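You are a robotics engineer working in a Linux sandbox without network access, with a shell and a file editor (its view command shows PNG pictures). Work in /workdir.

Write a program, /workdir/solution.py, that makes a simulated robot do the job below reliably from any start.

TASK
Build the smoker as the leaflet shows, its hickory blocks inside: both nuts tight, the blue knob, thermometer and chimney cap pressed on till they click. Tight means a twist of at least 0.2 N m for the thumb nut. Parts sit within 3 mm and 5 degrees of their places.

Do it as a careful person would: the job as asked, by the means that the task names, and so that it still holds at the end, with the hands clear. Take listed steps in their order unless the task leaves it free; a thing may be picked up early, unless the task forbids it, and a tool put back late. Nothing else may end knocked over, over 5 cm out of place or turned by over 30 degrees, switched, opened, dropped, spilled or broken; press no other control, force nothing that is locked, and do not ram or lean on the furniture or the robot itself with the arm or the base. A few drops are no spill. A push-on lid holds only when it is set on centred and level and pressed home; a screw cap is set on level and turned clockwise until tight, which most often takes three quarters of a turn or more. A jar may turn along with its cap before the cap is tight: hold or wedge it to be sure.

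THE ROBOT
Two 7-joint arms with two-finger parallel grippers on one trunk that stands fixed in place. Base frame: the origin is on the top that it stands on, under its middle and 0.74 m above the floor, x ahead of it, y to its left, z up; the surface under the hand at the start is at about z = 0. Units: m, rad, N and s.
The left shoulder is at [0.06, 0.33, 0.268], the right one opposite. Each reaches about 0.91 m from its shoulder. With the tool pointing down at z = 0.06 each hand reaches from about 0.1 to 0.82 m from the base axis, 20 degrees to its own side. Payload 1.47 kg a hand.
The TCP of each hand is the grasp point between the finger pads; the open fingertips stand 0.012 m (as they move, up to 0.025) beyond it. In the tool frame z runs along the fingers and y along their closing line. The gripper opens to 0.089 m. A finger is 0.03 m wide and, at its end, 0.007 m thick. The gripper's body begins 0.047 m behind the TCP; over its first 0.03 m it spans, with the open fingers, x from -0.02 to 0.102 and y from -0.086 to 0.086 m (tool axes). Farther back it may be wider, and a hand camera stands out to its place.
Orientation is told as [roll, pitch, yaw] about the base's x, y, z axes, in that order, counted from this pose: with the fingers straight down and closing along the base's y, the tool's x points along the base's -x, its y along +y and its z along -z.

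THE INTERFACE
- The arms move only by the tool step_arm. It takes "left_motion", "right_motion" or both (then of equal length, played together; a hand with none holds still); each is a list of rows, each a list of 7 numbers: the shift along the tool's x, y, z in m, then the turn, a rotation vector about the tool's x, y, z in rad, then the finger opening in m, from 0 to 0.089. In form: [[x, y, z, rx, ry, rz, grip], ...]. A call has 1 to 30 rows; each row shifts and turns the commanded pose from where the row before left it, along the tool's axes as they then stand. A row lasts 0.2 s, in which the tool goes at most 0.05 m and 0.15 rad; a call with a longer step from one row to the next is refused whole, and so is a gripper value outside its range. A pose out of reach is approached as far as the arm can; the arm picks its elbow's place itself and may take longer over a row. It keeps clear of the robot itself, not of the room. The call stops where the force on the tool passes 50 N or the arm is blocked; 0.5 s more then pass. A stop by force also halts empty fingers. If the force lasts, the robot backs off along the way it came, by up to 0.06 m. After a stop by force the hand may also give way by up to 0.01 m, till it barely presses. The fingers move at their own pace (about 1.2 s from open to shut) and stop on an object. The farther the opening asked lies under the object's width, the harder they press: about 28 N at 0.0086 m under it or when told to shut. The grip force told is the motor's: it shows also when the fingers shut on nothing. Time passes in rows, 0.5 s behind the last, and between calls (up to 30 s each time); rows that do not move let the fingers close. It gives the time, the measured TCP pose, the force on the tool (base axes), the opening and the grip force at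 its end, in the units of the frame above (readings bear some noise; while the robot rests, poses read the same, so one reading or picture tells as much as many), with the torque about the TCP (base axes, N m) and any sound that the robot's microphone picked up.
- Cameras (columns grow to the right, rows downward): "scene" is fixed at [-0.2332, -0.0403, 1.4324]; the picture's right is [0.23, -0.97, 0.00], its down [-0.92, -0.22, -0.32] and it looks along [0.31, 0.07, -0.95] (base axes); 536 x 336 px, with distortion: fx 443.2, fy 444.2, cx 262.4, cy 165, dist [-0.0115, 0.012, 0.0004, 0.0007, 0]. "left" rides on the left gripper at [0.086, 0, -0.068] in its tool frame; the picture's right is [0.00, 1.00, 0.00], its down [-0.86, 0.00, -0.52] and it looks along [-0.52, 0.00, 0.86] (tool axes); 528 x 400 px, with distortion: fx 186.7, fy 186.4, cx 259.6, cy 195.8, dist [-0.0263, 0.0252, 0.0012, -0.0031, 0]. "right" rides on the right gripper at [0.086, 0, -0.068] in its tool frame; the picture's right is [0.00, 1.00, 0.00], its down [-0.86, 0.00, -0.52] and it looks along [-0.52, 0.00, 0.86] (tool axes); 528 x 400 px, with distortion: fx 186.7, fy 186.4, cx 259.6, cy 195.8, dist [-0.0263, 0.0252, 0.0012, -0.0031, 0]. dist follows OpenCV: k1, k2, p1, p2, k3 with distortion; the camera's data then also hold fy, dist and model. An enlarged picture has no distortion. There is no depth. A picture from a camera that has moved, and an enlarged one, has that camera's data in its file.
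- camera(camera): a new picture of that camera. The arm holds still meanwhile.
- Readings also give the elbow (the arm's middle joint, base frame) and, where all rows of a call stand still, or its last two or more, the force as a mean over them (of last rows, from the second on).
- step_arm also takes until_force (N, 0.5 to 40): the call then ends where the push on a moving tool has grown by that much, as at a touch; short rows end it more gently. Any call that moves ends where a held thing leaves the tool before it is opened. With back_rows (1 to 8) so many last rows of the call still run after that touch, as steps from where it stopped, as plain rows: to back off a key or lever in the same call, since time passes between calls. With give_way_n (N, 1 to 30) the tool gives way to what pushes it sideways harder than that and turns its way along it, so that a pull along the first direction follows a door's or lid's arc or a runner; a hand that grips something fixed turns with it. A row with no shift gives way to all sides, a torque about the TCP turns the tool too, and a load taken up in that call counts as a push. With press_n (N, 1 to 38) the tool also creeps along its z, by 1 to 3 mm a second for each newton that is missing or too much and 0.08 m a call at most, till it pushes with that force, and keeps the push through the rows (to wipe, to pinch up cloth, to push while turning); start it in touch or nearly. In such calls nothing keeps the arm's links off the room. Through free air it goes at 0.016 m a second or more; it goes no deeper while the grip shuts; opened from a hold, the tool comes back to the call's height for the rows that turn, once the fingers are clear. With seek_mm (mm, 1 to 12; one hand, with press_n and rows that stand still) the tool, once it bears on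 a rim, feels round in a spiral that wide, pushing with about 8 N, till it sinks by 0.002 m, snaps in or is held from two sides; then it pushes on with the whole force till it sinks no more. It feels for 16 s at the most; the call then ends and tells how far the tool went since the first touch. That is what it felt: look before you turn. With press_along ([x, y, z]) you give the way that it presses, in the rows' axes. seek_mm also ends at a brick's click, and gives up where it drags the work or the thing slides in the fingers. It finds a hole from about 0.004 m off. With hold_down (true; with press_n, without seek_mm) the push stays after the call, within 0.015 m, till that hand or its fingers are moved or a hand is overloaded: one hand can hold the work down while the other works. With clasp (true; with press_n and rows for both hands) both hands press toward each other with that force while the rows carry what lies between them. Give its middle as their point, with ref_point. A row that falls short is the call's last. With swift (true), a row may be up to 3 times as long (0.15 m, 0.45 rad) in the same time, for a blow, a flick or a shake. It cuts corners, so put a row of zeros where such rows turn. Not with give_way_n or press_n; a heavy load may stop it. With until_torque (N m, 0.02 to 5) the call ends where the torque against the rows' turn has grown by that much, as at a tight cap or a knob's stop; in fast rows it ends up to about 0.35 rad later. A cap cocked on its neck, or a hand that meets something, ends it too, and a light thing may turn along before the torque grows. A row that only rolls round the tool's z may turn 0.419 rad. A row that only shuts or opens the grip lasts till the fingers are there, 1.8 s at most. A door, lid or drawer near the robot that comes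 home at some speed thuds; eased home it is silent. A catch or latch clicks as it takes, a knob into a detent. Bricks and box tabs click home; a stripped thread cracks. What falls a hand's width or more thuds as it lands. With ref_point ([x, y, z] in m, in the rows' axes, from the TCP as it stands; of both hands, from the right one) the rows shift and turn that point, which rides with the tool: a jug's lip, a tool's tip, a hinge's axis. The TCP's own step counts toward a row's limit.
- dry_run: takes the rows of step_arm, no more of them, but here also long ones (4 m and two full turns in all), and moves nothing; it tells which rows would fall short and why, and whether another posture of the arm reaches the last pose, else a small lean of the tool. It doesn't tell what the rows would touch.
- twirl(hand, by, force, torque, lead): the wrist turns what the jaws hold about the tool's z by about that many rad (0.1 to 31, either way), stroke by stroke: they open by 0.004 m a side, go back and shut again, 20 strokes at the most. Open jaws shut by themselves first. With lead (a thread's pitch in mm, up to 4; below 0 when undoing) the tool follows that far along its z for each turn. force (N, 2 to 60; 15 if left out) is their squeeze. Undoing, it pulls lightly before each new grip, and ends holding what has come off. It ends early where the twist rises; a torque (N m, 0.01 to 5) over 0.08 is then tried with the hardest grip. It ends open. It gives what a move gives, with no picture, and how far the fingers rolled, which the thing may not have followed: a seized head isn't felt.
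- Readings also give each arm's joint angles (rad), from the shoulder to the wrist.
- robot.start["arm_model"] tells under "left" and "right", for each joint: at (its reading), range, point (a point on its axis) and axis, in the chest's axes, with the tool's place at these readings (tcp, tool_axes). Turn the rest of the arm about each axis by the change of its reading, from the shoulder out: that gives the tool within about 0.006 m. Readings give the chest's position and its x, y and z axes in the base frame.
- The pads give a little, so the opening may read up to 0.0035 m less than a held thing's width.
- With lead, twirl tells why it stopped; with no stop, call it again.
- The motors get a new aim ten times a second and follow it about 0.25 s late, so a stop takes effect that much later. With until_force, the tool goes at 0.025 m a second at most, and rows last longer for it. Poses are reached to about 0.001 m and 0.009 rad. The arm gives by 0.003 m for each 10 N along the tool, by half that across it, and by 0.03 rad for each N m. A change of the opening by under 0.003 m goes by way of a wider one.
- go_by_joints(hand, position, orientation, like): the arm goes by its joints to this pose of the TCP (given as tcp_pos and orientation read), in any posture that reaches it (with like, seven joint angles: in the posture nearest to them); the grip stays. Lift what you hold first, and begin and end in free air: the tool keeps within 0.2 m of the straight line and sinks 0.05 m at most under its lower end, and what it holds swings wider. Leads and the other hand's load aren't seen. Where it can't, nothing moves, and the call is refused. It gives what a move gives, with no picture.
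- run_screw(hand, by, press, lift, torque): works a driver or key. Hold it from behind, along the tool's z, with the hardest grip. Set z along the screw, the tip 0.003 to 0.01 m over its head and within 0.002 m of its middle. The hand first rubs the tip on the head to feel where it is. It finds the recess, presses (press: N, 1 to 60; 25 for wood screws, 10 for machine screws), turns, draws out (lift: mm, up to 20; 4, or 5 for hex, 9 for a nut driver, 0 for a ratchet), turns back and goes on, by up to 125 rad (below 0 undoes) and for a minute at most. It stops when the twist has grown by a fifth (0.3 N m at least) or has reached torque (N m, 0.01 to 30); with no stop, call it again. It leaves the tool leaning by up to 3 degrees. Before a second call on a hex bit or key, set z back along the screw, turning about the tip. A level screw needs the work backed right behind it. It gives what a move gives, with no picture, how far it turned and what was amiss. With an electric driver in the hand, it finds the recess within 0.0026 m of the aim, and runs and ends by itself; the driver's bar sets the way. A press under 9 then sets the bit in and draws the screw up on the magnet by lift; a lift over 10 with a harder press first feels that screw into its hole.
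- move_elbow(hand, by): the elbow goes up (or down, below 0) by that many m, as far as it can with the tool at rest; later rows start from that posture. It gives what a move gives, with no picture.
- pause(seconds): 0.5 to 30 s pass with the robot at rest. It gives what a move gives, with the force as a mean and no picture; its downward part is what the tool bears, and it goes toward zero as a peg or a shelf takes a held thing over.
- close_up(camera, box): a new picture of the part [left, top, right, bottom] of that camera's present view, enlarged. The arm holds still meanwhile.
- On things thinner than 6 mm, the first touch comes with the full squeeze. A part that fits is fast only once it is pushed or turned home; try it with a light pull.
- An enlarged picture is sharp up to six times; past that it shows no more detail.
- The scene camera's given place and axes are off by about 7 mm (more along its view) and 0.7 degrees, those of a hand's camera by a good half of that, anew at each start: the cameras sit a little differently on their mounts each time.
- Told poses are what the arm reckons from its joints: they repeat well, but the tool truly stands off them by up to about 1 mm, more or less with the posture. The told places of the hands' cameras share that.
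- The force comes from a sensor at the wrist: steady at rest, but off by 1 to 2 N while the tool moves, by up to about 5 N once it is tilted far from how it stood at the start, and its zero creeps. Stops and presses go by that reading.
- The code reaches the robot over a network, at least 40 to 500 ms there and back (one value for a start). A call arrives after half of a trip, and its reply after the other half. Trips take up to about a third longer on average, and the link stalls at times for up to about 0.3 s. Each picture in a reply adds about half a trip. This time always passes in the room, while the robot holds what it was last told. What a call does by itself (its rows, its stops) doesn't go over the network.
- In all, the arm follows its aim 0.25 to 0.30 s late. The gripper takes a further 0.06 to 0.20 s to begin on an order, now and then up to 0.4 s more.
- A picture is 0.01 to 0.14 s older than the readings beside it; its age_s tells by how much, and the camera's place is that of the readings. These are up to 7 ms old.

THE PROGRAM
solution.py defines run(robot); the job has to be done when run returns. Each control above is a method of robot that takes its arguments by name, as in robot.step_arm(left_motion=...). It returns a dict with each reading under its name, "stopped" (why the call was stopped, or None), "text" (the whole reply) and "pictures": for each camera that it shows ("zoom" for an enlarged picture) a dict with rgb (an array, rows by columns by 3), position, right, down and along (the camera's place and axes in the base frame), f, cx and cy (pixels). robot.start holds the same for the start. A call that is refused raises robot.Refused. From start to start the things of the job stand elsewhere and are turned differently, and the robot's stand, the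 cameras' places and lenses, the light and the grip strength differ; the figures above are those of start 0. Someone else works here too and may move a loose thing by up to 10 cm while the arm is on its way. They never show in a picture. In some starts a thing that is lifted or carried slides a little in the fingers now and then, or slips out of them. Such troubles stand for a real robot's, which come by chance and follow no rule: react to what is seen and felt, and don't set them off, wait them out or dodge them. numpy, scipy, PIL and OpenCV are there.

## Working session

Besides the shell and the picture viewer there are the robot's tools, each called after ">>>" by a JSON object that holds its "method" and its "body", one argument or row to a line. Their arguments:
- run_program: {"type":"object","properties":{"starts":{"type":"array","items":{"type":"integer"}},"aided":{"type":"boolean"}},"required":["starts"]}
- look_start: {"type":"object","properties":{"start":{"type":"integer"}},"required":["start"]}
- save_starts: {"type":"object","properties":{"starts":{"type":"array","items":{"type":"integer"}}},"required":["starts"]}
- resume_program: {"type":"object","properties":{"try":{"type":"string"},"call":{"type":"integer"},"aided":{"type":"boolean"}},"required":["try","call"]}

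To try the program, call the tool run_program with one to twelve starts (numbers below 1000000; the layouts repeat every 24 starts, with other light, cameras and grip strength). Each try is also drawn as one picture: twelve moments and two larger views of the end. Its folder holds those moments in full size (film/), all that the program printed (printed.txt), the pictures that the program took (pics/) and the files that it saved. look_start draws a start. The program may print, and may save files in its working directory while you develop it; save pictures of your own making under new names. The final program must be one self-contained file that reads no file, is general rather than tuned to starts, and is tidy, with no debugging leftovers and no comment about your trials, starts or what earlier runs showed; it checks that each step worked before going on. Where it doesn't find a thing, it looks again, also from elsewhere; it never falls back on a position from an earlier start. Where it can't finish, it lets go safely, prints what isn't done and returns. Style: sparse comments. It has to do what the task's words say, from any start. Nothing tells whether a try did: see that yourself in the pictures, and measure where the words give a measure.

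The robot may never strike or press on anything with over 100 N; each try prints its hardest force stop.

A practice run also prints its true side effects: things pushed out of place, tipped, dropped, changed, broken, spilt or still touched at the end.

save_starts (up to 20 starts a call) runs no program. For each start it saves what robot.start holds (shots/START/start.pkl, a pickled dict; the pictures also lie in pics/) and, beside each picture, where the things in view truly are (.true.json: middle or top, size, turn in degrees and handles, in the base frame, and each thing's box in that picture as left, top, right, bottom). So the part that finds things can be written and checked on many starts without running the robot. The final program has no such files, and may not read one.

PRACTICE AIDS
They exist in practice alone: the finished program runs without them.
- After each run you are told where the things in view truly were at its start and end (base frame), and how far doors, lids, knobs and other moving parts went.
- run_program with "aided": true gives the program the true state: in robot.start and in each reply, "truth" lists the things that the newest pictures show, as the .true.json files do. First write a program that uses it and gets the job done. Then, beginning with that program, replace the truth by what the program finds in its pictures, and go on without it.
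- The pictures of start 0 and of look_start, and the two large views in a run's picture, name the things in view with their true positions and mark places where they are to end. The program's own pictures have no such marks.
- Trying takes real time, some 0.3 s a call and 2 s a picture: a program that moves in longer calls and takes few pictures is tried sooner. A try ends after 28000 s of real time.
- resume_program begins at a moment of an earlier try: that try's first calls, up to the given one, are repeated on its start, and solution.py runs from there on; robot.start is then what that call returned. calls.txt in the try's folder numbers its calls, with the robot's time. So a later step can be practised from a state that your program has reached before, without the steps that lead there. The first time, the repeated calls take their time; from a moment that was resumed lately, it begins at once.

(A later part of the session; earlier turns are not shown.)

```bash
cd /workdir && wc -l src/* dev/hooks.py && cat src/h_job.py && cat dev/hooks.py
```

```text
   81 src/a_base.py
  136 src/b_shape.py
  122 src/c_parts.py
  157 src/d_view.py
  118 src/e_find.py
  167 src/f_arm.py
  122 src/g_table.py
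  310 src/h_job.py
   66 dev/hooks.py
 1279 total


# ---------------------------------------------------------------- the job

# Camera stations: x, y towards the arm's own side, and the lean that turns the view forward.
NEAR_STATIONS = [(0.5, 0.08, 0.26), (0.22, 0.08, 0), (0.38, 0.04, 0), (0.38, 0.24, 0), (0.5, 0.27, 0.26),
                 (0.5, 0.45, 0.26), (0.36, 0.45, 0)]
FAR_STATIONS = [(0.18, 0.62, 0), (0.36, 0.7, 0), (0.48, 0.8, 0.26), (0.5, 0.63, 0.26)]
KIT_SPREAD = 0.55
FREE_SPREAD = 0.85


class Job:
    def __init__(self, robot):
        self.robot = robot
        self.arms = [Arm(robot, "right"), Arm(robot, "left")]
        self.table = Table(self.arms)

    # ---- moving about

    def route(self, arm, goal):
        """The lowest way over everything: poses to go through by the joints, and the postures on the way."""
        chain, points = arm.chain, gripper(round(arm.width / MM))[1][::3]
        if arm.load:
            points = np.vstack([points, apply(arm.hold, arm.load.shape.skin()[::3])])
        best = (np.inf, None, None)
        for level in np.arange(min(arm.aim[2, 3], goal[2, 3]), 0.39, 0.025):
            a, b = (backed(T, max(level - T[2, 3], 0) / -T[2, 2]) for T in (arm.aim, goal))
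            poses = [a, chain.eased(a), chain.eased(b), b]
            postures = [chain.solve(T) for T in poses]
            if level <= arm.aim[2, 3]:
                postures[0] = arm.q
            for chosen in ((0, 3), (0, 1, 3), (0, 2, 3), (0, 1, 2, 3)):
                stops = [postures[k] for k in chosen]
                if any(q is None for q in stops):
                    continue
                path = np.vstack([np.linspace(p, q, 3 + int(norm(q - p) / 0.2)) for p, q in zip(stops, stops[1:])])
                swept = np.vstack([np.vstack([apply(chain.forward(q)[0], points), chain.underside(q)]) for q in path])
                room = np.minimum(self.table.gaps(swept, arm.load, 0.03) / 0.03, 1 + self.table.over_hills(swept) / 0.06)
                crowding = ((1 - room.reshape(len(path), -1).min(1)) ** 3).sum()
                if crowding + level + 0.07 * len(chosen) < best[0]:
                    best = crowding + level + 0.07 * len(chosen), [poses[k] for k in chosen], path
                    worst = room.min()  #D
                if crowding < 0.07:
                    break
            if best[0] < level + 0.165:
                break
        if best[1] is None:
            raise Trouble("a pose is out of reach")
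        if worst < 0.4: log("route room", worst, best[0], len(best[1]))  #D
        return best[1:]

    def make_way(self, idle, bones):
        def room(q):
            return norm(idle.chain.bones(q)[:, None] - bones).min()

        if room(idle.q) > 0.22:
            return
        limit = max([0.5] + [idle.outward * thing.T[1, 3] + FREE_SPREAD for thing in self.table.smoker[:1]])
        rests = []
        for bearing in np.radians([0, 18, 36, 54, 72, 90]):
            for radius in (0.4, 0.3, 0.48):
                T = pose(*idle.chain.shoulder[:2], 0.32, idle.outward * bearing) @ pose(radius, yaw=PI) @ DOWN
                camera = apply(T, MOUNT[:3, 3])
                if camera[0] < 0.56 and idle.outward * camera[1] < limit:
                    rests.append((min(room(idle.chain.solve(T)), 0.27) - 0.01 * bearing, T))
        gain, T = max(rests, key=lambda rest: rest[0])
        log("make way", idle.side, room(idle.q), gain, T[:3, 3])  #D
        if gain > room(idle.q):
            self.travel(idle, T, ask=False)

    def travel(self, arm, goal, ask=True):
        poses, path = self.route(arm, goal)
        if poses[0][2, 3] > arm.aim[2, 3] + MM:
            self.went(arm, arm.glide(poses[0]))
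        if ask:
            self.make_way(self.arms[arm is self.arms[0]], np.vstack([arm.chain.bones(q) for q in path[1:]]))
        for T in poses[1:]:
            self.went(arm, arm.hop(T))
        if goal[2, 3] < arm.aim[2, 3] - MM:
            self.went(arm, arm.glide(goal))

    def went(self, arm, arrived):
        if not arrived:
            raise Trouble(f"the {arm.side} arm was stopped: {arm.stopped}")

    def clear_of_all(self, arm, T, points, room):
        """The pose raised until these points of the tool have that much room."""
        for _ in range(30):
            if self.table.gaps(apply(T, points), arm.load, room).min() >= room:
                break
            T = raised(T, 5 * MM)
        return T

    # ---- finding the parts

    def glance(self, arm, stations, height=0.38):
        views = []
        for x, y, lean in stations:
            T = pose(x, y * arm.outward, height, PI) @ twist([0, 0, 0, 0, lean, 0]) @ DOWN @ pose(*-MOUNT[:3, 3])
            try:
                self.travel(arm, T)
            except (Trouble, self.robot.Refused) as trouble:
                log("no station", arm.side, x, y, trouble)  #D
                continue
            views.append(arm.view([108, 0, 412, 230], self.table.fixtures))
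        return views

    def by_the_kit(self, arm, stations):
        middle = [thing.T[1, 3] for thing in self.table.smoker[:1]]
        return [s for s in stations if any(abs(s[1] * arm.outward - y) < KIT_SPREAD for y in middle)]

    def search(self, views, kinds, low=(-0.07, -0.9), high=(0.7, 0.9)):
        chart = Chart(views, low, high)
        sightings = [sighting for kind in kinds for sighting in chart.sightings(kind)]
        self.table.enter(sightings)
        log_search(self, sightings)  #D

    def calibrate(self, arm, survey):
        """Finds how the arm's camera truly sits, from pictures of a large part taken all round."""
        shoulder = arm.chain.shoulder[:2]
        for thing in sorted(self.table.smoker + self.table.loose, key=lambda thing: (
                abs(norm(thing.T[:2, 3] - shoulder) - 0.4) + 0.1 * (thing.kind is not FIREBOX))):
            bearing = np.arctan2(*(thing.T[:2, 3] - shoulder)[::-1])
            views, points = [], apply(thing.T, thing.shape.points)
            for turn, aside in ((-2.3, 0.06), (-0.8, -0.06), (0.8, 0.06), (2.3, -0.06)):
                try:
                    self.travel(arm, pose(*thing.T[:2, 3], 0.2, bearing + turn + PI) @ pose(0, aside) @ DOWN)
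                except (Trouble, self.robot.Refused):
                    continue
                views.append(arm.view_of(points, self.table.fixtures, 15 * MM))
            if len(views) < 3:
                continue
            distant = [copy(view) for view in survey if view.shows(points).mean() > 0.8]
            correction, T = calibrate(thing.shape, thing.T, views + distant)
            log("calibration", arm.side, thing.kind.name, untwist(correction) / MM, untwist(T) / MM, np.array([support(thing.shape, T, [view]) for view in views]))  #D
            if min(support(thing.shape, T, [view]) for view in views) > 0.38:
                arm.correct_camera(correction)
                for view in survey:
                    view.T = arm.shift @ view.T @ correction
                return

    def explore(self):
        views = {}
        for arm in self.arms:
            views[arm] = self.glance(arm, NEAR_STATIONS)
            arm.wood = wood_tone(views[arm])
            for view in views[arm]:
                view.wood = arm.wood
        self.search(sum(views.values(), []), [FIREBOX, BODY, LID, DRIP_PAN, WOOD_PAN])
        for arm in self.arms:
            views[arm] += self.glance(arm, self.by_the_kit(arm, FAR_STATIONS))
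            self.calibrate(arm, views[arm])
        self.table.loose, self.table.smoker = [], []
        self.search(sum(views.values(), []), KIT)
        self.table.map_out(sum(views.values(), []))
        log_explored(self, sum(views.values(), []))  #D
        for aside in (0.06, -0.05):
            if self.table.missing():
                self.search_anew(aside)

    def search_anew(self, aside):
        views = []
        for arm in self.arms:
            stations = [(x - aside / 2, y - abs(aside), lean) for x, y, lean in NEAR_STATIONS] + FAR_STATIONS
            views += self.glance(arm, self.by_the_kit(arm, stations) or stations[:3], 0.35)
        self.search(views, self.table.missing())

    def search_near(self, thing):
        """Looks for a loose part around the place where it was last."""
        self.table.loose.remove(thing)
        x, y = thing.T[:2, 3]
        for arm in sorted(self.arms, key=lambda arm: abs(norm(thing.T[:2, 3] - arm.chain.shoulder[:2]) - 0.3)):
            stations = [(min(x + dx, 0.5), (y + dy) * arm.outward, 0.26 * (x + dx > 0.5))
                        for dx, dy in ((0.14, -0.07), (0.04, 0), (0.14, 0.07))]
            views = self.glance(arm, self.by_the_kit(arm, stations), 0.35)
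            self.search(views, [thing.kind], (x - 0.25, y - 0.25), (x + 0.25, y + 0.25))
            if thing.kind not in self.table.missing():
                return
        self.search_anew(0.03)

    def measure(self, arm, thing, freedom, reach=8 * MM):
        """The part's pose in a new picture, and how well the picture bears it out."""
        shape, others = thing.shape, self.table.solids(thing)
        views = [arm.view_of(apply(thing.T, shape.points), self.table.fixtures + others, reach + 4 * MM)]
        T = slide(shape, thing.T, views, reach, 0.05 * bool(thing.kind.period))
        T = settle(shape, T, views, freedom, blurs=(1, 0.5, 0.25, 0.15))
        log_fit("measure", thing, T, views)  #D
        return T, support(shape, T, views), views

    def measure_smoker(self, arm, base):
        """Finds the smoker as a whole in a new picture, and then this part of it."""
        whole = Shape()
        for part in self.table.smoker:
            whole.add(part.shape, apply(inv(base.T), part.T[:3, 3]))
        blinds = self.table.fixtures + [(thing.shape, thing.T) for thing in self.table.loose]
        views = [arm.view_of(apply(base.T, base.shape.points), blinds, max(0.095 - base.kind.radius, 0.01))]
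        T = settle(whole, slide(whole, base.T, views, 8 * MM, 0.05), views, STACKED, blurs=(1, 0.5))
        T = settle(base.shape, T, views, STACKED * [1, 1, 1, 1, 1, bool(base.kind.period)], [(whole, T)], (0.4, 0.25, 0.15))
        log_fit("smoker", base, T, views)  #D
        log("      whole", support(whole, T, views))  #D
        move = T @ inv(base.T)
        for part in self.table.smoker:
            part.T = move @ part.T
        return move

    def measure_load(self, arm, tag):
        """Finds how the part sits in the fingers."""
        thing = arm.load
        thing.T = arm.T @ arm.hold
        views = [arm.view_of(apply(thing.T, thing.shape.points), [])]
        T = settle(thing.shape, thing.T, views, np.array([MM, MM, 0, 0, 0, 0.05 * bool(thing.kind.period)]), blurs=(1, 0.5, 0.25, 0.15))
        log_fit(tag, thing, T, views)  #D
        log("      free", untwist(inv(T) @ settle(thing.shape, T, views, np.array([MM, MM, MM, 0.05, 0.05, 0.05 * bool(thing.kind.period)]), blurs=(1, 0.5, 0.25, 0.15))) / MM)  #D
        if tag == "load" and thing.kind.radius > 0.045:
            T = settle(thing.shape, T, views, np.array([MM, MM, MM, 0.05, 0.05, 0.05]), blurs=(1, 0.5, 0.25, 0.15))
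        thing.T, arm.hold = T, inv(arm.T) @ T

    # ---- handling the parts

    def pick(self, carry, thing):
        arm, thing.T = carry.arm, carry.source
        self.travel(arm, backed(thing.T @ carry.tool, 0.07))
        arm.fingers(carry.grip.open)
        T, borne, views = self.measure(arm, thing, LYING)
        if borne - off_colour(thing.kind, T, views) < 0.2:
            raise Trouble(f"the {thing.kind.name} is not where it was")
        thing.T = T
        self.went(arm, arm.glide(backed(T @ carry.tool, 0.045)))
        self.went(arm, arm.glide(T @ carry.tool, until_force=8))
        arm.fingers(0)
        log("gripped", arm.width / MM, arm.force, untwist(inv(T @ carry.tool) @ arm.T) / MM)  #D
        if abs(arm.width - carry.grip.width + MM) > 3.5 * MM:
            raise Trouble(f"the fingers missed the {thing.kind.name}")
        arm.load, arm.hold = thing, inv(arm.T) @ T
        self.measure_load(arm, "grasp")
        self.went(arm, arm.glide(raised(arm.aim, 0.03), pace=0.015))
        log("lifted", arm.width / MM, arm.force)  #D

    def put(self, carry, base=None, fastening=None):
        arm, thing, goal = carry.arm, carry.arm.load, carry.target
        tool = goal @ inv(arm.hold)
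        points = np.vstack([gripper(round(carry.grip.width / MM))[1], apply(arm.hold, thing.shape.skin())])
        back = max(apply(arm.hold, thing.shape.points)[:, 0].max() - 0.025, 0) * (thing.kind is LID)
        look = self.clear_of_all(arm, raised(tool, 0.02), points, 0.015)
        self.travel(arm, look @ pose(-1.5 * back, 0, -back))
        self.measure_load(arm, "load")
        if base:
            goal = self.measure_smoker(arm, base) @ goal
        tool = goal @ inv(arm.hold)
        self.went(arm, arm.glide(at_height(tool, look[2, 3])))
        arm.glide(raised(tool, -12 * MM), until_force=5)
        log("touch", untwist(inv(goal) @ arm.T @ arm.hold) / MM, arm.force, said(arm))  #D
        if fastening == "click" and "snap" not in arm.text:
            if (inv(goal) @ arm.T @ arm.hold)[2, 3] > 7.5 * MM:
                arm.rows(np.zeros((5, 6)), press_n=10, seek_mm=4, press_along=(-arm.T[2, :3]).tolist())
                log("seek", untwist(inv(goal) @ arm.T @ arm.hold) / MM, arm.force, said(arm))  #D
            for force in (10, 18, 26, 34):
                if "snap" in arm.text:
                    break
                arm.rows(np.zeros((5, 6)), press_n=force, press_along=(-arm.T[2, :3]).tolist())
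                log("press", force, untwist(inv(goal) @ arm.T @ arm.hold) / MM, arm.force, said(arm))  #D
            arm.aim = arm.T
        if fastening == "thread":
            for _ in range(4):
                arm.read(self.robot.twirl(hand=arm.side, by=25, torque=0.3, lead=1.25))
                log("twirl", untwist(inv(goal) @ arm.T @ arm.hold) / MM, arm.force, said(arm))  #D
                if "twist" in arm.text or arm.stopped:
                    break
            arm.aim = arm.T
        thing.T = arm.T @ arm.hold
        arm.fingers(carry.grip.open)
        arm.load = None
        arm.glide(raised(arm.aim, 0.07))
        T, borne, _ = self.measure(arm, thing, np.array([3 * MM, 3 * MM, MM, 0.01, 0.01, 0.1]), 4 * MM)
        log("placed", untwist(inv(goal) @ T) / MM)  #D
        thing.T = T

    def mount(self, step):
        base = next(thing for thing in self.table.smoker if thing.kind is step.base)
        for _ in range(4):
            thing = min((thing for thing in self.table.loose if thing.kind is step.kind), key=lambda thing: apart(thing.T, base.T))
            seat = base.T @ step.seat
            carry, direct = plan(self.table, [arm for arm in self.arms if arm.calibrated], thing, seat,
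                                 step.fastening == "thread")
            log_plan(self, thing, carry, direct)  #D
            try:
                self.pick(carry, thing)
            except Trouble as trouble:
                log("TROUBLE", trouble)  #D
                carry.arm.fingers(carry.grip.open)
                carry.arm.glide(backed(carry.arm.aim, 0.07))
                self.search_near(thing)
                continue
            if direct:
                self.put(carry, base, step.fastening)
                thing.T = thing.T @ inv(carry.target) @ seat
                self.table.loose.remove(thing)
                self.table.smoker.append(thing)
                return
            self.put(carry)


def run(robot):
    job = Job(robot)
    job = start_hook(job)  #D
    job.explore()
    for step in STEPS[len(job.table.smoker) - 1:]:
        step_hook(job)  #D
        job.mount(step)


import pickle, time, os, re
from PIL import Image
np.set_printoptions(suppress=True, linewidth=250, precision=2)
DEV = dict(n=0, calls=0, t=0.0, t0=time.time(), job=None)
OPT = eval(open('/workdir/dev/opt.txt').read())
def log(*a):
    print('[%d %.0f %.0f]' % (DEV['calls'], DEV['t'], time.time() - DEV['t0']), *[np.round(x, 1) if isinstance(x, np.ndarray) and abs(x).max(initial=0) > 2 else round(float(x), 3) if isinstance(x, (float, np.floating)) else x for x in a], file=open('log.txt', 'a'))
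def said(arm):
    return [l.replace("the force on the tool changed by as much as was asked; the commanded pose now lies on the row's line, as far along as the tool got", 'F') for l in arm.text.split('\n') if l and not l.startswith(('left', 'right', 'chest', 'time'))]
class Counting:
    def __init__(s, r): s.r = r; s.start = r.start; s.Refused = r.Refused
    def __getattr__(s, n):
        def f(**k):
            DEV['calls'] += 1
            r = getattr(s.r, n)(**k); DEV['t'] = r.get('time_s', DEV['t'])
            if n in ('step_arm', 'go_by_joints') and re.search('thud|crack|slid|left the', r['text']): log('NOTE', [l for l in r['text'].split('\n') if l and not l.startswith(('left', 'right', 'chest', 'time'))])
            return r
        return f
def overlay(v, items, scale=1):
    im = v.rgb.copy()
    for shape, T in items:
        for t in trace([v], shape, T, 0.001):
            uv = v.project(apply(T, t.points))[0]; n = t.matches(T, 0.00035)[1]
            for q, k in zip(uv, n): cv2.circle(im, (int(q[0] * 16), int(q[1] * 16)), 16, (0, 255, 0) if k > 0.4 else (255, 0, 255), -1, cv2.LINE_AA, 4)
    return im
def pack(v): return dict(rgb=v.rgb, f=v.f, centre=v.centre, T=v.T, wood=v.wood, blinds=[(s.boxes, s.drums, T) for s, T in v.blinds])
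def log_fit(tag, thing, T, views):
    DEV['n'] += 1; name = 'fit%03d_%s_%s' % (DEV['n'], tag, thing.kind.name.replace(' ', '_'))
    log(' ', name, untwist(inv(thing.T) @ T) / MM, 'sup', support(thing.shape, T, views), 'col', off_colour(thing.kind, T, views))
    Image.fromarray(overlay(views[-1], [(thing.shape, T)])).save(name + '.jpg', quality=90)
    pickle.dump(dict(views=[pack(v) for v in views], T0=thing.T, T=T, kind=thing.kind.name, arms=[(a.side, a.T, a.width, a.hold if a.load else None) for a in DEV['job'].arms]), open(name + '.pkl', 'wb'))
def log_search(job, sightings):
    things = job.table.loose + job.table.smoker
    log('search', ' '.join('%s %.2f' % (t.kind.name, s) for s, t in sightings if t in things), '| rest', ' '.join('%s %.2f' % (t.kind.name, s) for s, t in sorted(sightings, key=lambda x: -x[0]) if t not in things and s > 0.7 and not any(o.covers(t) or t.covers(o) for o in things)), '| missing', [k.name for k in job.table.missing()])
def log_explored(job, views):
    pickle.dump([pack(v) for v in views], open('survey.pkl', 'wb'))
def log_plan(job, thing, c, direct):
    log('PLAN', thing.kind.name, thing.T[:2, 3].round(3).tolist(), c.arm.side, 'lean', round(np.degrees(c.lean)), 'w', c.grip.width, 'direct' if direct else 'RELAY', c.strain(job.table, thing, c.source), c.strain(job.table, thing, c.target))
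def step_hook(job):
    t = job.table; n = len(t.smoker) - 1
    pickle.dump(dict(calls=DEV['calls'], loose=[(x.kind.name, x.T) for x in t.loose], smoker=[(x.kind.name, x.T) for x in t.smoker], hills=t.hills, room=t.elbow_room,
                     arms=[{k: getattr(a, k) for k in ('aim', 'opening', 'shift', 'correction', 'mount', 'wood', 'calibrated')} for a in job.arms]), open('state%02d.pkl' % n, 'wb'))
    log('STEP', n)
    if n >= OPT.get('stop', 99): raise SystemExit
def start_hook(job):
    DEV['job'] = job
    job.robot = Counting(job.robot)
    for a in job.arms: a.robot = job.robot
    if job.robot.start.get('time_s', 1) > 0.5:
        s = pickle.load(open(OPT['state'], 'rb')); K = {k.name: k for k in KIT}; t = job.table
        t.loose = [Thing(K[n], T) for n, T in s['loose']]; t.smoker = [Thing(K[n], T) for n, T in s['smoker']]; t.hills, t.elbow_room = s['hills'], s['room']
        for a, d in zip(job.arms, s['arms']): a.__dict__.update(d)
        job.explore = lambda: None; DEV['calls'] += s['calls'] + 1
    return job
plain_run = run
def run(robot):
    if robot.start.get('time_s', 1) > 0.5:
        first = pickle.load(open(os.path.dirname(OPT['state']) + '/first.pkl', 'rb'))
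        robot.start = {**robot.pause(seconds=0.5), 'arm_model': first['arm_model'], 'pictures': first['pictures']}
    pickle.dump({k: robot.start[k] for k in ('arm_model', 'pictures')}, open('first.pkl', 'wb'))
    try: plain_run(robot)
    except SystemExit: pass
    except Exception:
        import traceback; log('CRASH', traceback.format_exc()); print('crashed')
```

```bash
cd /workdir && cat src/a_base.py src/b_shape.py src/c_parts.py
```

```text
"""Builds the tabletop smoker of the leaflet with two arms and their hand cameras."""
from copy import copy
from functools import lru_cache

import cv2
import numpy as np
from scipy import fft, ndimage
from scipy.optimize import least_squares
from scipy.spatial.transform import Rotation

MM = 0.001
PI = np.pi
PIXEL_SHIFT = 0.5
WIDEST = 0.089
DOWN = np.diag([-1.0, 1, -1, 1])


class Trouble(Exception):
    """A step did not come off."""


# ---------------------------------------------------------------- poses

def pose(x=0.0, y=0.0, z=0.0, yaw=0.0):
    c, s = np.cos(yaw), np.sin(yaw)
    return np.array([[c, -s, 0, x], [s, c, 0, y], [0, 0, 1, z], [0, 0, 0, 1.0]])


def twist(v):
    """The pose of a shift v[:3] and a rotation vector v[3:6]."""
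    T = pose(*v[:3])
    T[:3, :3] = cv2.Rodrigues(np.array(v[3:6], float))[0]
    return T


def untwist(T):
    return np.r_[T[:3, 3], Rotation.from_matrix(T[:3, :3]).as_rotvec()]


def inv(T):
    out = np.eye(4)
    out[:3, :3] = T[:3, :3].T
    out[:3, 3] = -T[:3, :3].T @ T[:3, 3]
    return out


def apply(T, points):
    return np.asarray(points) @ T[:3, :3].T + T[:3, 3]


def raised(T, dz):
    return pose(z=dz) @ T


def at_height(T, z):
    return raised(T, z - T[2, 3])


def backed(T, distance):
    return T @ pose(z=-distance)


def yaw_of(T):
    return np.arctan2(T[1, 0], T[0, 0])


def tilt_of(T):
    return np.arccos(np.clip(T[2, 2], -1, 1))


def wrap(angle, period=2 * PI):
    return (angle + period / 2) % period - period / 2


def norm(v):
    return np.linalg.norm(v, axis=-1)


def apart(A, B):
    return norm(A[:2, 3] - B[:2, 3])


# ---------------------------------------------------------------- shapes

class Shape:
    """Solids and their edges in a part's own frame; built in mm, kept in m."""

    def __init__(self, spacing=4.0):
        self.spacing = spacing
        self.boxes = np.zeros((0, 2, 3))
        self.drums = np.zeros((0, 5))
        self.points = np.zeros((0, 3))
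        self.tangents = np.zeros((0, 3))

    def _edge(self, points, tangents):
        self.points = np.vstack([self.points, points * MM])
        self.tangents = np.vstack([self.tangents, np.broadcast_to(tangents, points.shape)])
        return self

    def line(self, a, b):
        a, b = np.array(a, float), np.array(b, float)
        n = max(1, round(norm(b - a) / self.spacing))
        return self._edge(a + np.outer((np.arange(n) + 0.5) / n, b - a), (b - a) / norm(b - a))

    def outline(self, corners, z):
        for a, b in zip(corners, np.roll(corners, 1, axis=0)):
            self.line([*a, z], [*b, z])
        return self

    def rect(self, sx, sy, z, x=0, y=0):
        return self.outline(corners_of(sx, sy) + [x, y], z)

    def ring(self, d, z, x=0, y=0):
        a = np.linspace(0, 2 * PI, max(16, round(PI * d / self.spacing)), endpoint=False)
        c, s = np.cos(a), np.sin(a)
        return self._edge(np.c_[x + d / 2 * c, y + d / 2 * s, z + 0 * a], np.c_[-s, c, 0 * a])

    def prism(self, corners, z0, z1):
        for corner in corners:
            self.line([*corner, z0], [*corner, z1])
        return self.outline(corners, z0).outline(corners, z1)

    def solid(self, sx, sy, z0, z1, x=0, y=0):
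        box = np.array([[[x - sx / 2, y - sy / 2, z0], [x + sx / 2, y + sy / 2, z1]]])
        self.boxes = np.vstack([self.boxes, box * MM])
        return self

    def box(self, sx, sy, z0, z1, x=0, y=0):
        return self.solid(sx, sy, z0, z1, x, y).prism(corners_of(sx, sy) + [x, y], z0, z1)

    def walls(self, sx, sy, thick, z0, z1):
        for side in (-1, 1):
            self.solid(sx, thick, z0, z1, y=side * (sy - thick) / 2)
            self.solid(thick, sy, z0, z1, x=side * (sx - thick) / 2)
        return self.rect(sx - 2 * thick, sy - 2 * thick, z1)

    def tray(self, sx, sy, thick, z0, z1):
        return self.walls(sx, sy, thick, z0, z1).prism(corners_of(sx, sy), z0, z1)

    def barrel(self, d, z0, z1, x=0, y=0):
        self.drums = np.vstack([self.drums, np.array([x, y, d / 2, z0, z1]) * MM])
        return self

    def drum(self, d, z0, z1, x=0, y=0):
        return self.barrel(d, z0, z1, x, y).ring(d, z0, x, y).ring(d, z1, x, y)

    def add(self, other, shift):
        self.boxes = np.vstack([self.boxes, other.boxes + shift])
        self.drums = np.vstack([self.drums, other.drums + shift[[0, 1, 2, 2, 2]] * [1, 1, 0, 1, 1]])
        return self._edge((other.points + shift) / MM, other.tangents)

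    def reach(self):
        return np.r_[norm(abs(self.boxes).max(1)[:, :2]), norm(self.drums[:, :2]) + self.drums[:, 2]].max()

    def top(self):
        return np.r_[self.boxes[:, 1, 2], self.drums[:, 4]].max()

    def heights(self, xy):
        """The height of the topmost solid at each place, or -1."""
        inside = ((xy[:, None] >= self.boxes[:, 0, :2]) & (xy[:, None] <= self.boxes[:, 1, :2])).all(-1)
        within = norm(xy[:, None] - self.drums[:, :2]) <= self.drums[:, 2]
        return np.where(np.c_[inside, within], np.r_[self.boxes[:, 1, 2], self.drums[:, 4]], -1).max(1)

    def gaps(self, points):
        """Each point's distance from the solids and from all that lies under them; below 0 inside."""
        out = np.maximum(self.boxes[:, 0, :2] - points[:, None, :2], points[:, None, :2] - self.boxes[:, 1, :2])
        beside = np.c_[norm(np.maximum(out, 0)) + np.minimum(out.max(-1), 0),
                       norm(points[:, None, :2] - self.drums[:, :2]) - self.drums[:, 2]]
        above = points[:, 2:] - np.r_[self.boxes[:, 1, 2], self.drums[:, 4]]
        return (np.hypot(np.maximum(beside, 0), np.maximum(above, 0)) + np.minimum(np.maximum(beside, above), 0)).min(1)

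    def skin(self):
        """Points spread over the faces of the boxes, and the edge points."""
        points = [self.points]
        for low, high in self.boxes:
            counts = np.clip((high - low) / (7 * MM), 1, 7).astype(int) + 1
            grid = np.stack(np.meshgrid(*map(np.linspace, low, high, counts)), -1).reshape(-1, 3)
            points.append(grid[((grid == low) | (grid == high)).any(1)])
        return np.vstack(points)

    def edges_from(self, eye):
        """The edges that an eye sees, with the flanks of round solids."""
        points, tangents = [self.points], [self.tangents]
        for x, y, r, z0, z1 in self.drums:
            away = np.hypot(eye[0] - x, eye[1] - y)
            if away < 1.5 * r:
                continue
            n = max(2, round((z1 - z0) / MM / min(self.spacing, 2.5)))
            z = z0 + (z1 - z0) * (np.arange(n) + 0.5) / n
            for side in (-1, 1):
                a = np.arctan2(eye[1] - y, eye[0] - x) + side * np.arccos(r / away)
                points.append(np.c_[np.full(n, x + r * np.cos(a)), np.full(n, y + r * np.sin(a)), z])
                tangents.append(np.tile([0, 0, 1.0], (n, 1)))
        points, tangents = np.vstack(points), np.vstack(tangents)
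        seen = ~self.hides(points, eye)
        return points[seen], tangents[seen]

    def hides(self, points, eye, skin=0.15 * MM):
        rays = eye - points + 1e-9
        hidden = np.zeros(len(points), bool)
        for low, high in self.boxes:
            a, b = (low + skin - points) / rays, (high - skin - points) / rays
            hidden |= np.maximum(np.minimum(a, b).max(1), 0) < np.minimum(np.maximum(a, b).min(1), 1)
        flat = (rays[:, :2] ** 2).sum(1)
        for x, y, r, z0, z1 in self.drums:
            off = points[:, :2] - [x, y]
            mid = -(off * rays[:, :2]).sum(1) / flat
            half = np.sqrt(np.maximum(mid ** 2 - ((off ** 2).sum(1) - (r - skin) ** 2) / flat, 0))
            a, b = (z0 + skin - points[:, 2]) / rays[:, 2], (z1 - skin - points[:, 2]) / rays[:, 2]
            first = np.maximum(np.maximum(mid - half, np.minimum(a, b)), 0)
            hidden |= first < np.minimum(np.minimum(mid + half, np.maximum(a, b)), 1)
        return hidden


def corners_of(sx, sy):
    return np.array([[1, 1], [-1, 1], [-1, -1], [1, -1]]) * [sx / 2, sy / 2]



# ---------------------------------------------------------------- the kit

def firebox_shape():
    s = Shape().tray(180, 125, 2.7, 10, 47).walls(176, 122, 7, 10, 40).solid(176, 121, 0, 14.3)
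    s.walls(134.6, 64.5, 3.5, 14, 20).rect(134.6, 64.5, 20)
    return s.box(40, 43, 10, 20.3, y=-84).barrel(8, 20, 30, y=-88).barrel(6, 30, 32.5, y=-88).ring(6, 32.5, y=-88)


def pan_shape():
    s = Shape(3).tray(124, 54, 2.8, 0, 18).solid(124, 54, 0, 4)
    for x in (-30.3, 0, 30.3):
        s.solid(2.5, 50, 0, 14, x).line([x - 1.25, -24, 14], [x - 1.25, 24, 14])
        s.line([x + 1.25, -24, 14], [x + 1.25, 24, 14])
    return s


def body_shape():
    s = Shape().tray(172, 117, 2.7, 0, 70)
    for side in (-1, 1):
        s.solid(166, 8, 46, 50, y=side * 51.5).line([-83, side * 47.5, 50], [83, side * 47.5, 50])
        s.solid(12, 111, 15, 18.5, x=side * 77).line([side * 71, -28, 18.5], [side * 71, 28, 18.5])
    return s


def grate_shape():
    s = Shape(3).tray(80, 108, 4, 0, 4).box(4, 31, 4, 24)
    for x in np.arange(-2, 3) * 12.1:
        s.solid(3, 100, 0.5, 2, x).line([x - 1.6, -50, 2], [x - 1.6, 50, 2]).line([x + 1.6, -50, 2], [x + 1.6, 50, 2])
    return s


def lid_shape():
    s = Shape(3).box(179.8, 124.7, 0, 18)
    for x in (-35, 35):
        s.barrel(8, 18, 62, x).barrel(6, 62, 65, x).ring(8, 18, x).ring(6, 65, x)
    s.barrel(21, 18, 29, 64, 36).barrel(17, 29, 33.3, 64, 36).ring(21, 18, 64, 36).ring(14.8, 33.3, 64, 36)
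    return s.barrel(8, 18, 25, -60, -36).barrel(6, 25, 27, -60, -36).ring(8, 18, -60, -36)


class Grip:
    """A way to hold a part (mm): its width there, and how low the fingertips may come on it."""

    def __init__(self, width, floor, yaw=0.0, x=0, y=0, cost=0.0):
        self.width, self.cost = width * MM, cost
        self.T = pose(x * MM, y * MM, floor * MM, yaw)
        self.open = min(self.width + 10 * MM, WIDEST)

    def tool(self, lean):
        """The tool's pose on the part, leaning about the closing line."""
        middle = 8 * MM
        tip = (middle - 15 * MM * abs(np.sin(lean))) / np.cos(lean)
        return self.T @ twist([0, 0, middle, 0, lean, 0]) @ DOWN @ pose(z=tip - tip_depth(self.width))


class Kind:
    """A kind of part.

    period: the turn that maps it onto itself, 0 if it is round; level: the height of its outline;
    colour: the tones of its top less those of the table.
    """

    def __init__(self, name, count, period, level, colour, shape, *grips):
        self.name, self.count, self.period, self.level = name, count, period, level * MM
        self.colour, self.shape, self.grips = np.array(colour), shape, grips
        self.radius = norm(shape.points[:, :2]).max()
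        self.turns = [pose(yaw=yaw) for yaw in np.arange(0, 2 * PI - 0.01, period or PI / 12)]
        grid = np.mgrid[-0.8:0.8:9j, -0.8:0.8:9j].reshape(2, -1).T * shape.points[:, :2].max(0)
        grid = np.vstack([grid, shape.boxes.mean(1)[:, :2]])
        tops = shape.heights(grid)
        self.face = np.c_[grid, tops][tops > 0]


FIREBOX = Kind("firebox", 1, 2 * PI, 47, (-0.52, -0.22, -0.34), firebox_shape())
BODY = Kind("body", 1, PI, 70, (-0.22, 0.48, -0.03), body_shape(),
            Grip(3, 57.5, 0, y=57), Grip(3, 57.5, PI, y=57),
            Grip(3, 36, PI / 2, x=84.5, cost=3), Grip(3, 36, -PI / 2, x=84.5, cost=3))
LID = Kind("lid", 1, 2 * PI, 18, (-0.38, 0.74, 0.06), lid_shape(), Grip(78, 30, PI / 2), Grip(78, 30, -PI / 2))
DRIP_PAN = Kind("drip pan", 1, PI, 18, (0.19, -0.21, -0.36),
                Shape(3).tray(162, 56, 2.8, 0, 17.2).solid(162, 56, 0, 3.8).box(39, 3.6, 3.8, 29), Grip(3.6, 8))
WOOD_PAN = Kind("wood pan", 1, PI, 18, (0.02, -0.24, -0.41), pan_shape(), Grip(54, 8))
GRATE = Kind("grate", 2, PI, 3, (0.11, -0.18, -0.29), grate_shape(), Grip(4, 7, PI / 2))
BAR = Kind("bar", 1, PI, 12, (-0.2, 0.13, 0.08),
           Shape(2).box(95.8, 21.6, 0, 12).ring(9.7, 12, -35).ring(9.7, 12, 35), Grip(22, 2.5))
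PIPE = Kind("pipe", 1, 0, 56, (-0.17, -0.14, -0.26),
            Shape(2).drum(29, 5, 56).ring(22.2, 56).drum(36, 0, 5), Grip(29, 28))
THERMOMETER = Kind("thermometer", 1, 0, 20, (0.54, -0.23, -0.35),
                   Shape(2).drum(38, 9, 19.5).ring(35.5, 20).barrel(26, 0, 9).ring(26, 0), Grip(38, 6))
CAP = Kind("cap", 1, 0, 21, (-0.5, -0.25, -0.4),
           Shape(2).drum(42, 20, 22).drum(32, 8, 20).barrel(21, 3, 8).barrel(8, 22, 30), Grip(42, 10))
KNOB = Kind("knob", 1, 0, 20, (-0.17, -0.65, -1.05),
            Shape(2).barrel(25.6, 0, 18).barrel(22, 18, 19.7).ring(25.6, 0).ring(24.4, 19.6), Grip(26, 4))
NUT = Kind("nut", 2, 0, 16, (-0.54, -0.22, -0.39),
           Shape(2).drum(26.3, 5, 16).ring(8.5, 16).barrel(18, 0, 5), Grip(26.3, 3.5))
SPACER = Kind("spacer", 2, 0, 20, (0.11, -0.19, -0.33), Shape(2).drum(18, 0, 20).ring(9, 20), Grip(18, 4))
BLOCK = Kind("block", 4, PI, 27, (-0.02, 0.06, 0.06), Shape(2).box(24, 44, 0, 27), Grip(44, 16.5), Grip(24, 16.5, PI / 2))
KIT = [FIREBOX, BODY, LID, DRIP_PAN, WOOD_PAN, GRATE, BAR, PIPE, THERMOMETER, CAP, KNOB, NUT, SPACER, BLOCK]


class Step:
    """A step of the leaflet: a part, the part that it goes on, its seat there (mm) and how it is made fast."""

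    def __init__(self, kind, base, x, y, z, fastening=None):
        self.kind, self.base, self.seat, self.fastening = kind, base, pose(x * MM, y * MM, z * MM), fastening


STEPS = [
    Step(KNOB, FIREBOX, 0, -88, 20, "click"),
    Step(WOOD_PAN, FIREBOX, 0, 0, 14),
    *(Step(BLOCK, WOOD_PAN, x, 0, 4) for x in (-45.4, -15.15, 15.15, 45.4)),
    Step(BODY, FIREBOX, 0, 0, 40),
    Step(DRIP_PAN, BODY, 0, 0, 18.5),
    *(Step(GRATE, BODY, x, 0, 50) for x in (-42.25, 42.25)),
    Step(LID, BODY, 0, 0, 60),
    *(Step(SPACER, LID, x, 0, 18) for x in (-35, 35)),
    Step(BAR, LID, 0, 0, 38),
    *(Step(NUT, LID, x, 0, 50, "thread") for x in (-35, 35)),
    Step(THERMOMETER, LID, -60, -36, 18, "click"),
    Step(PIPE, LID, 64, 36, 18),
    Step(CAP, PIPE, 0, 0, 48, "click"),
]
```

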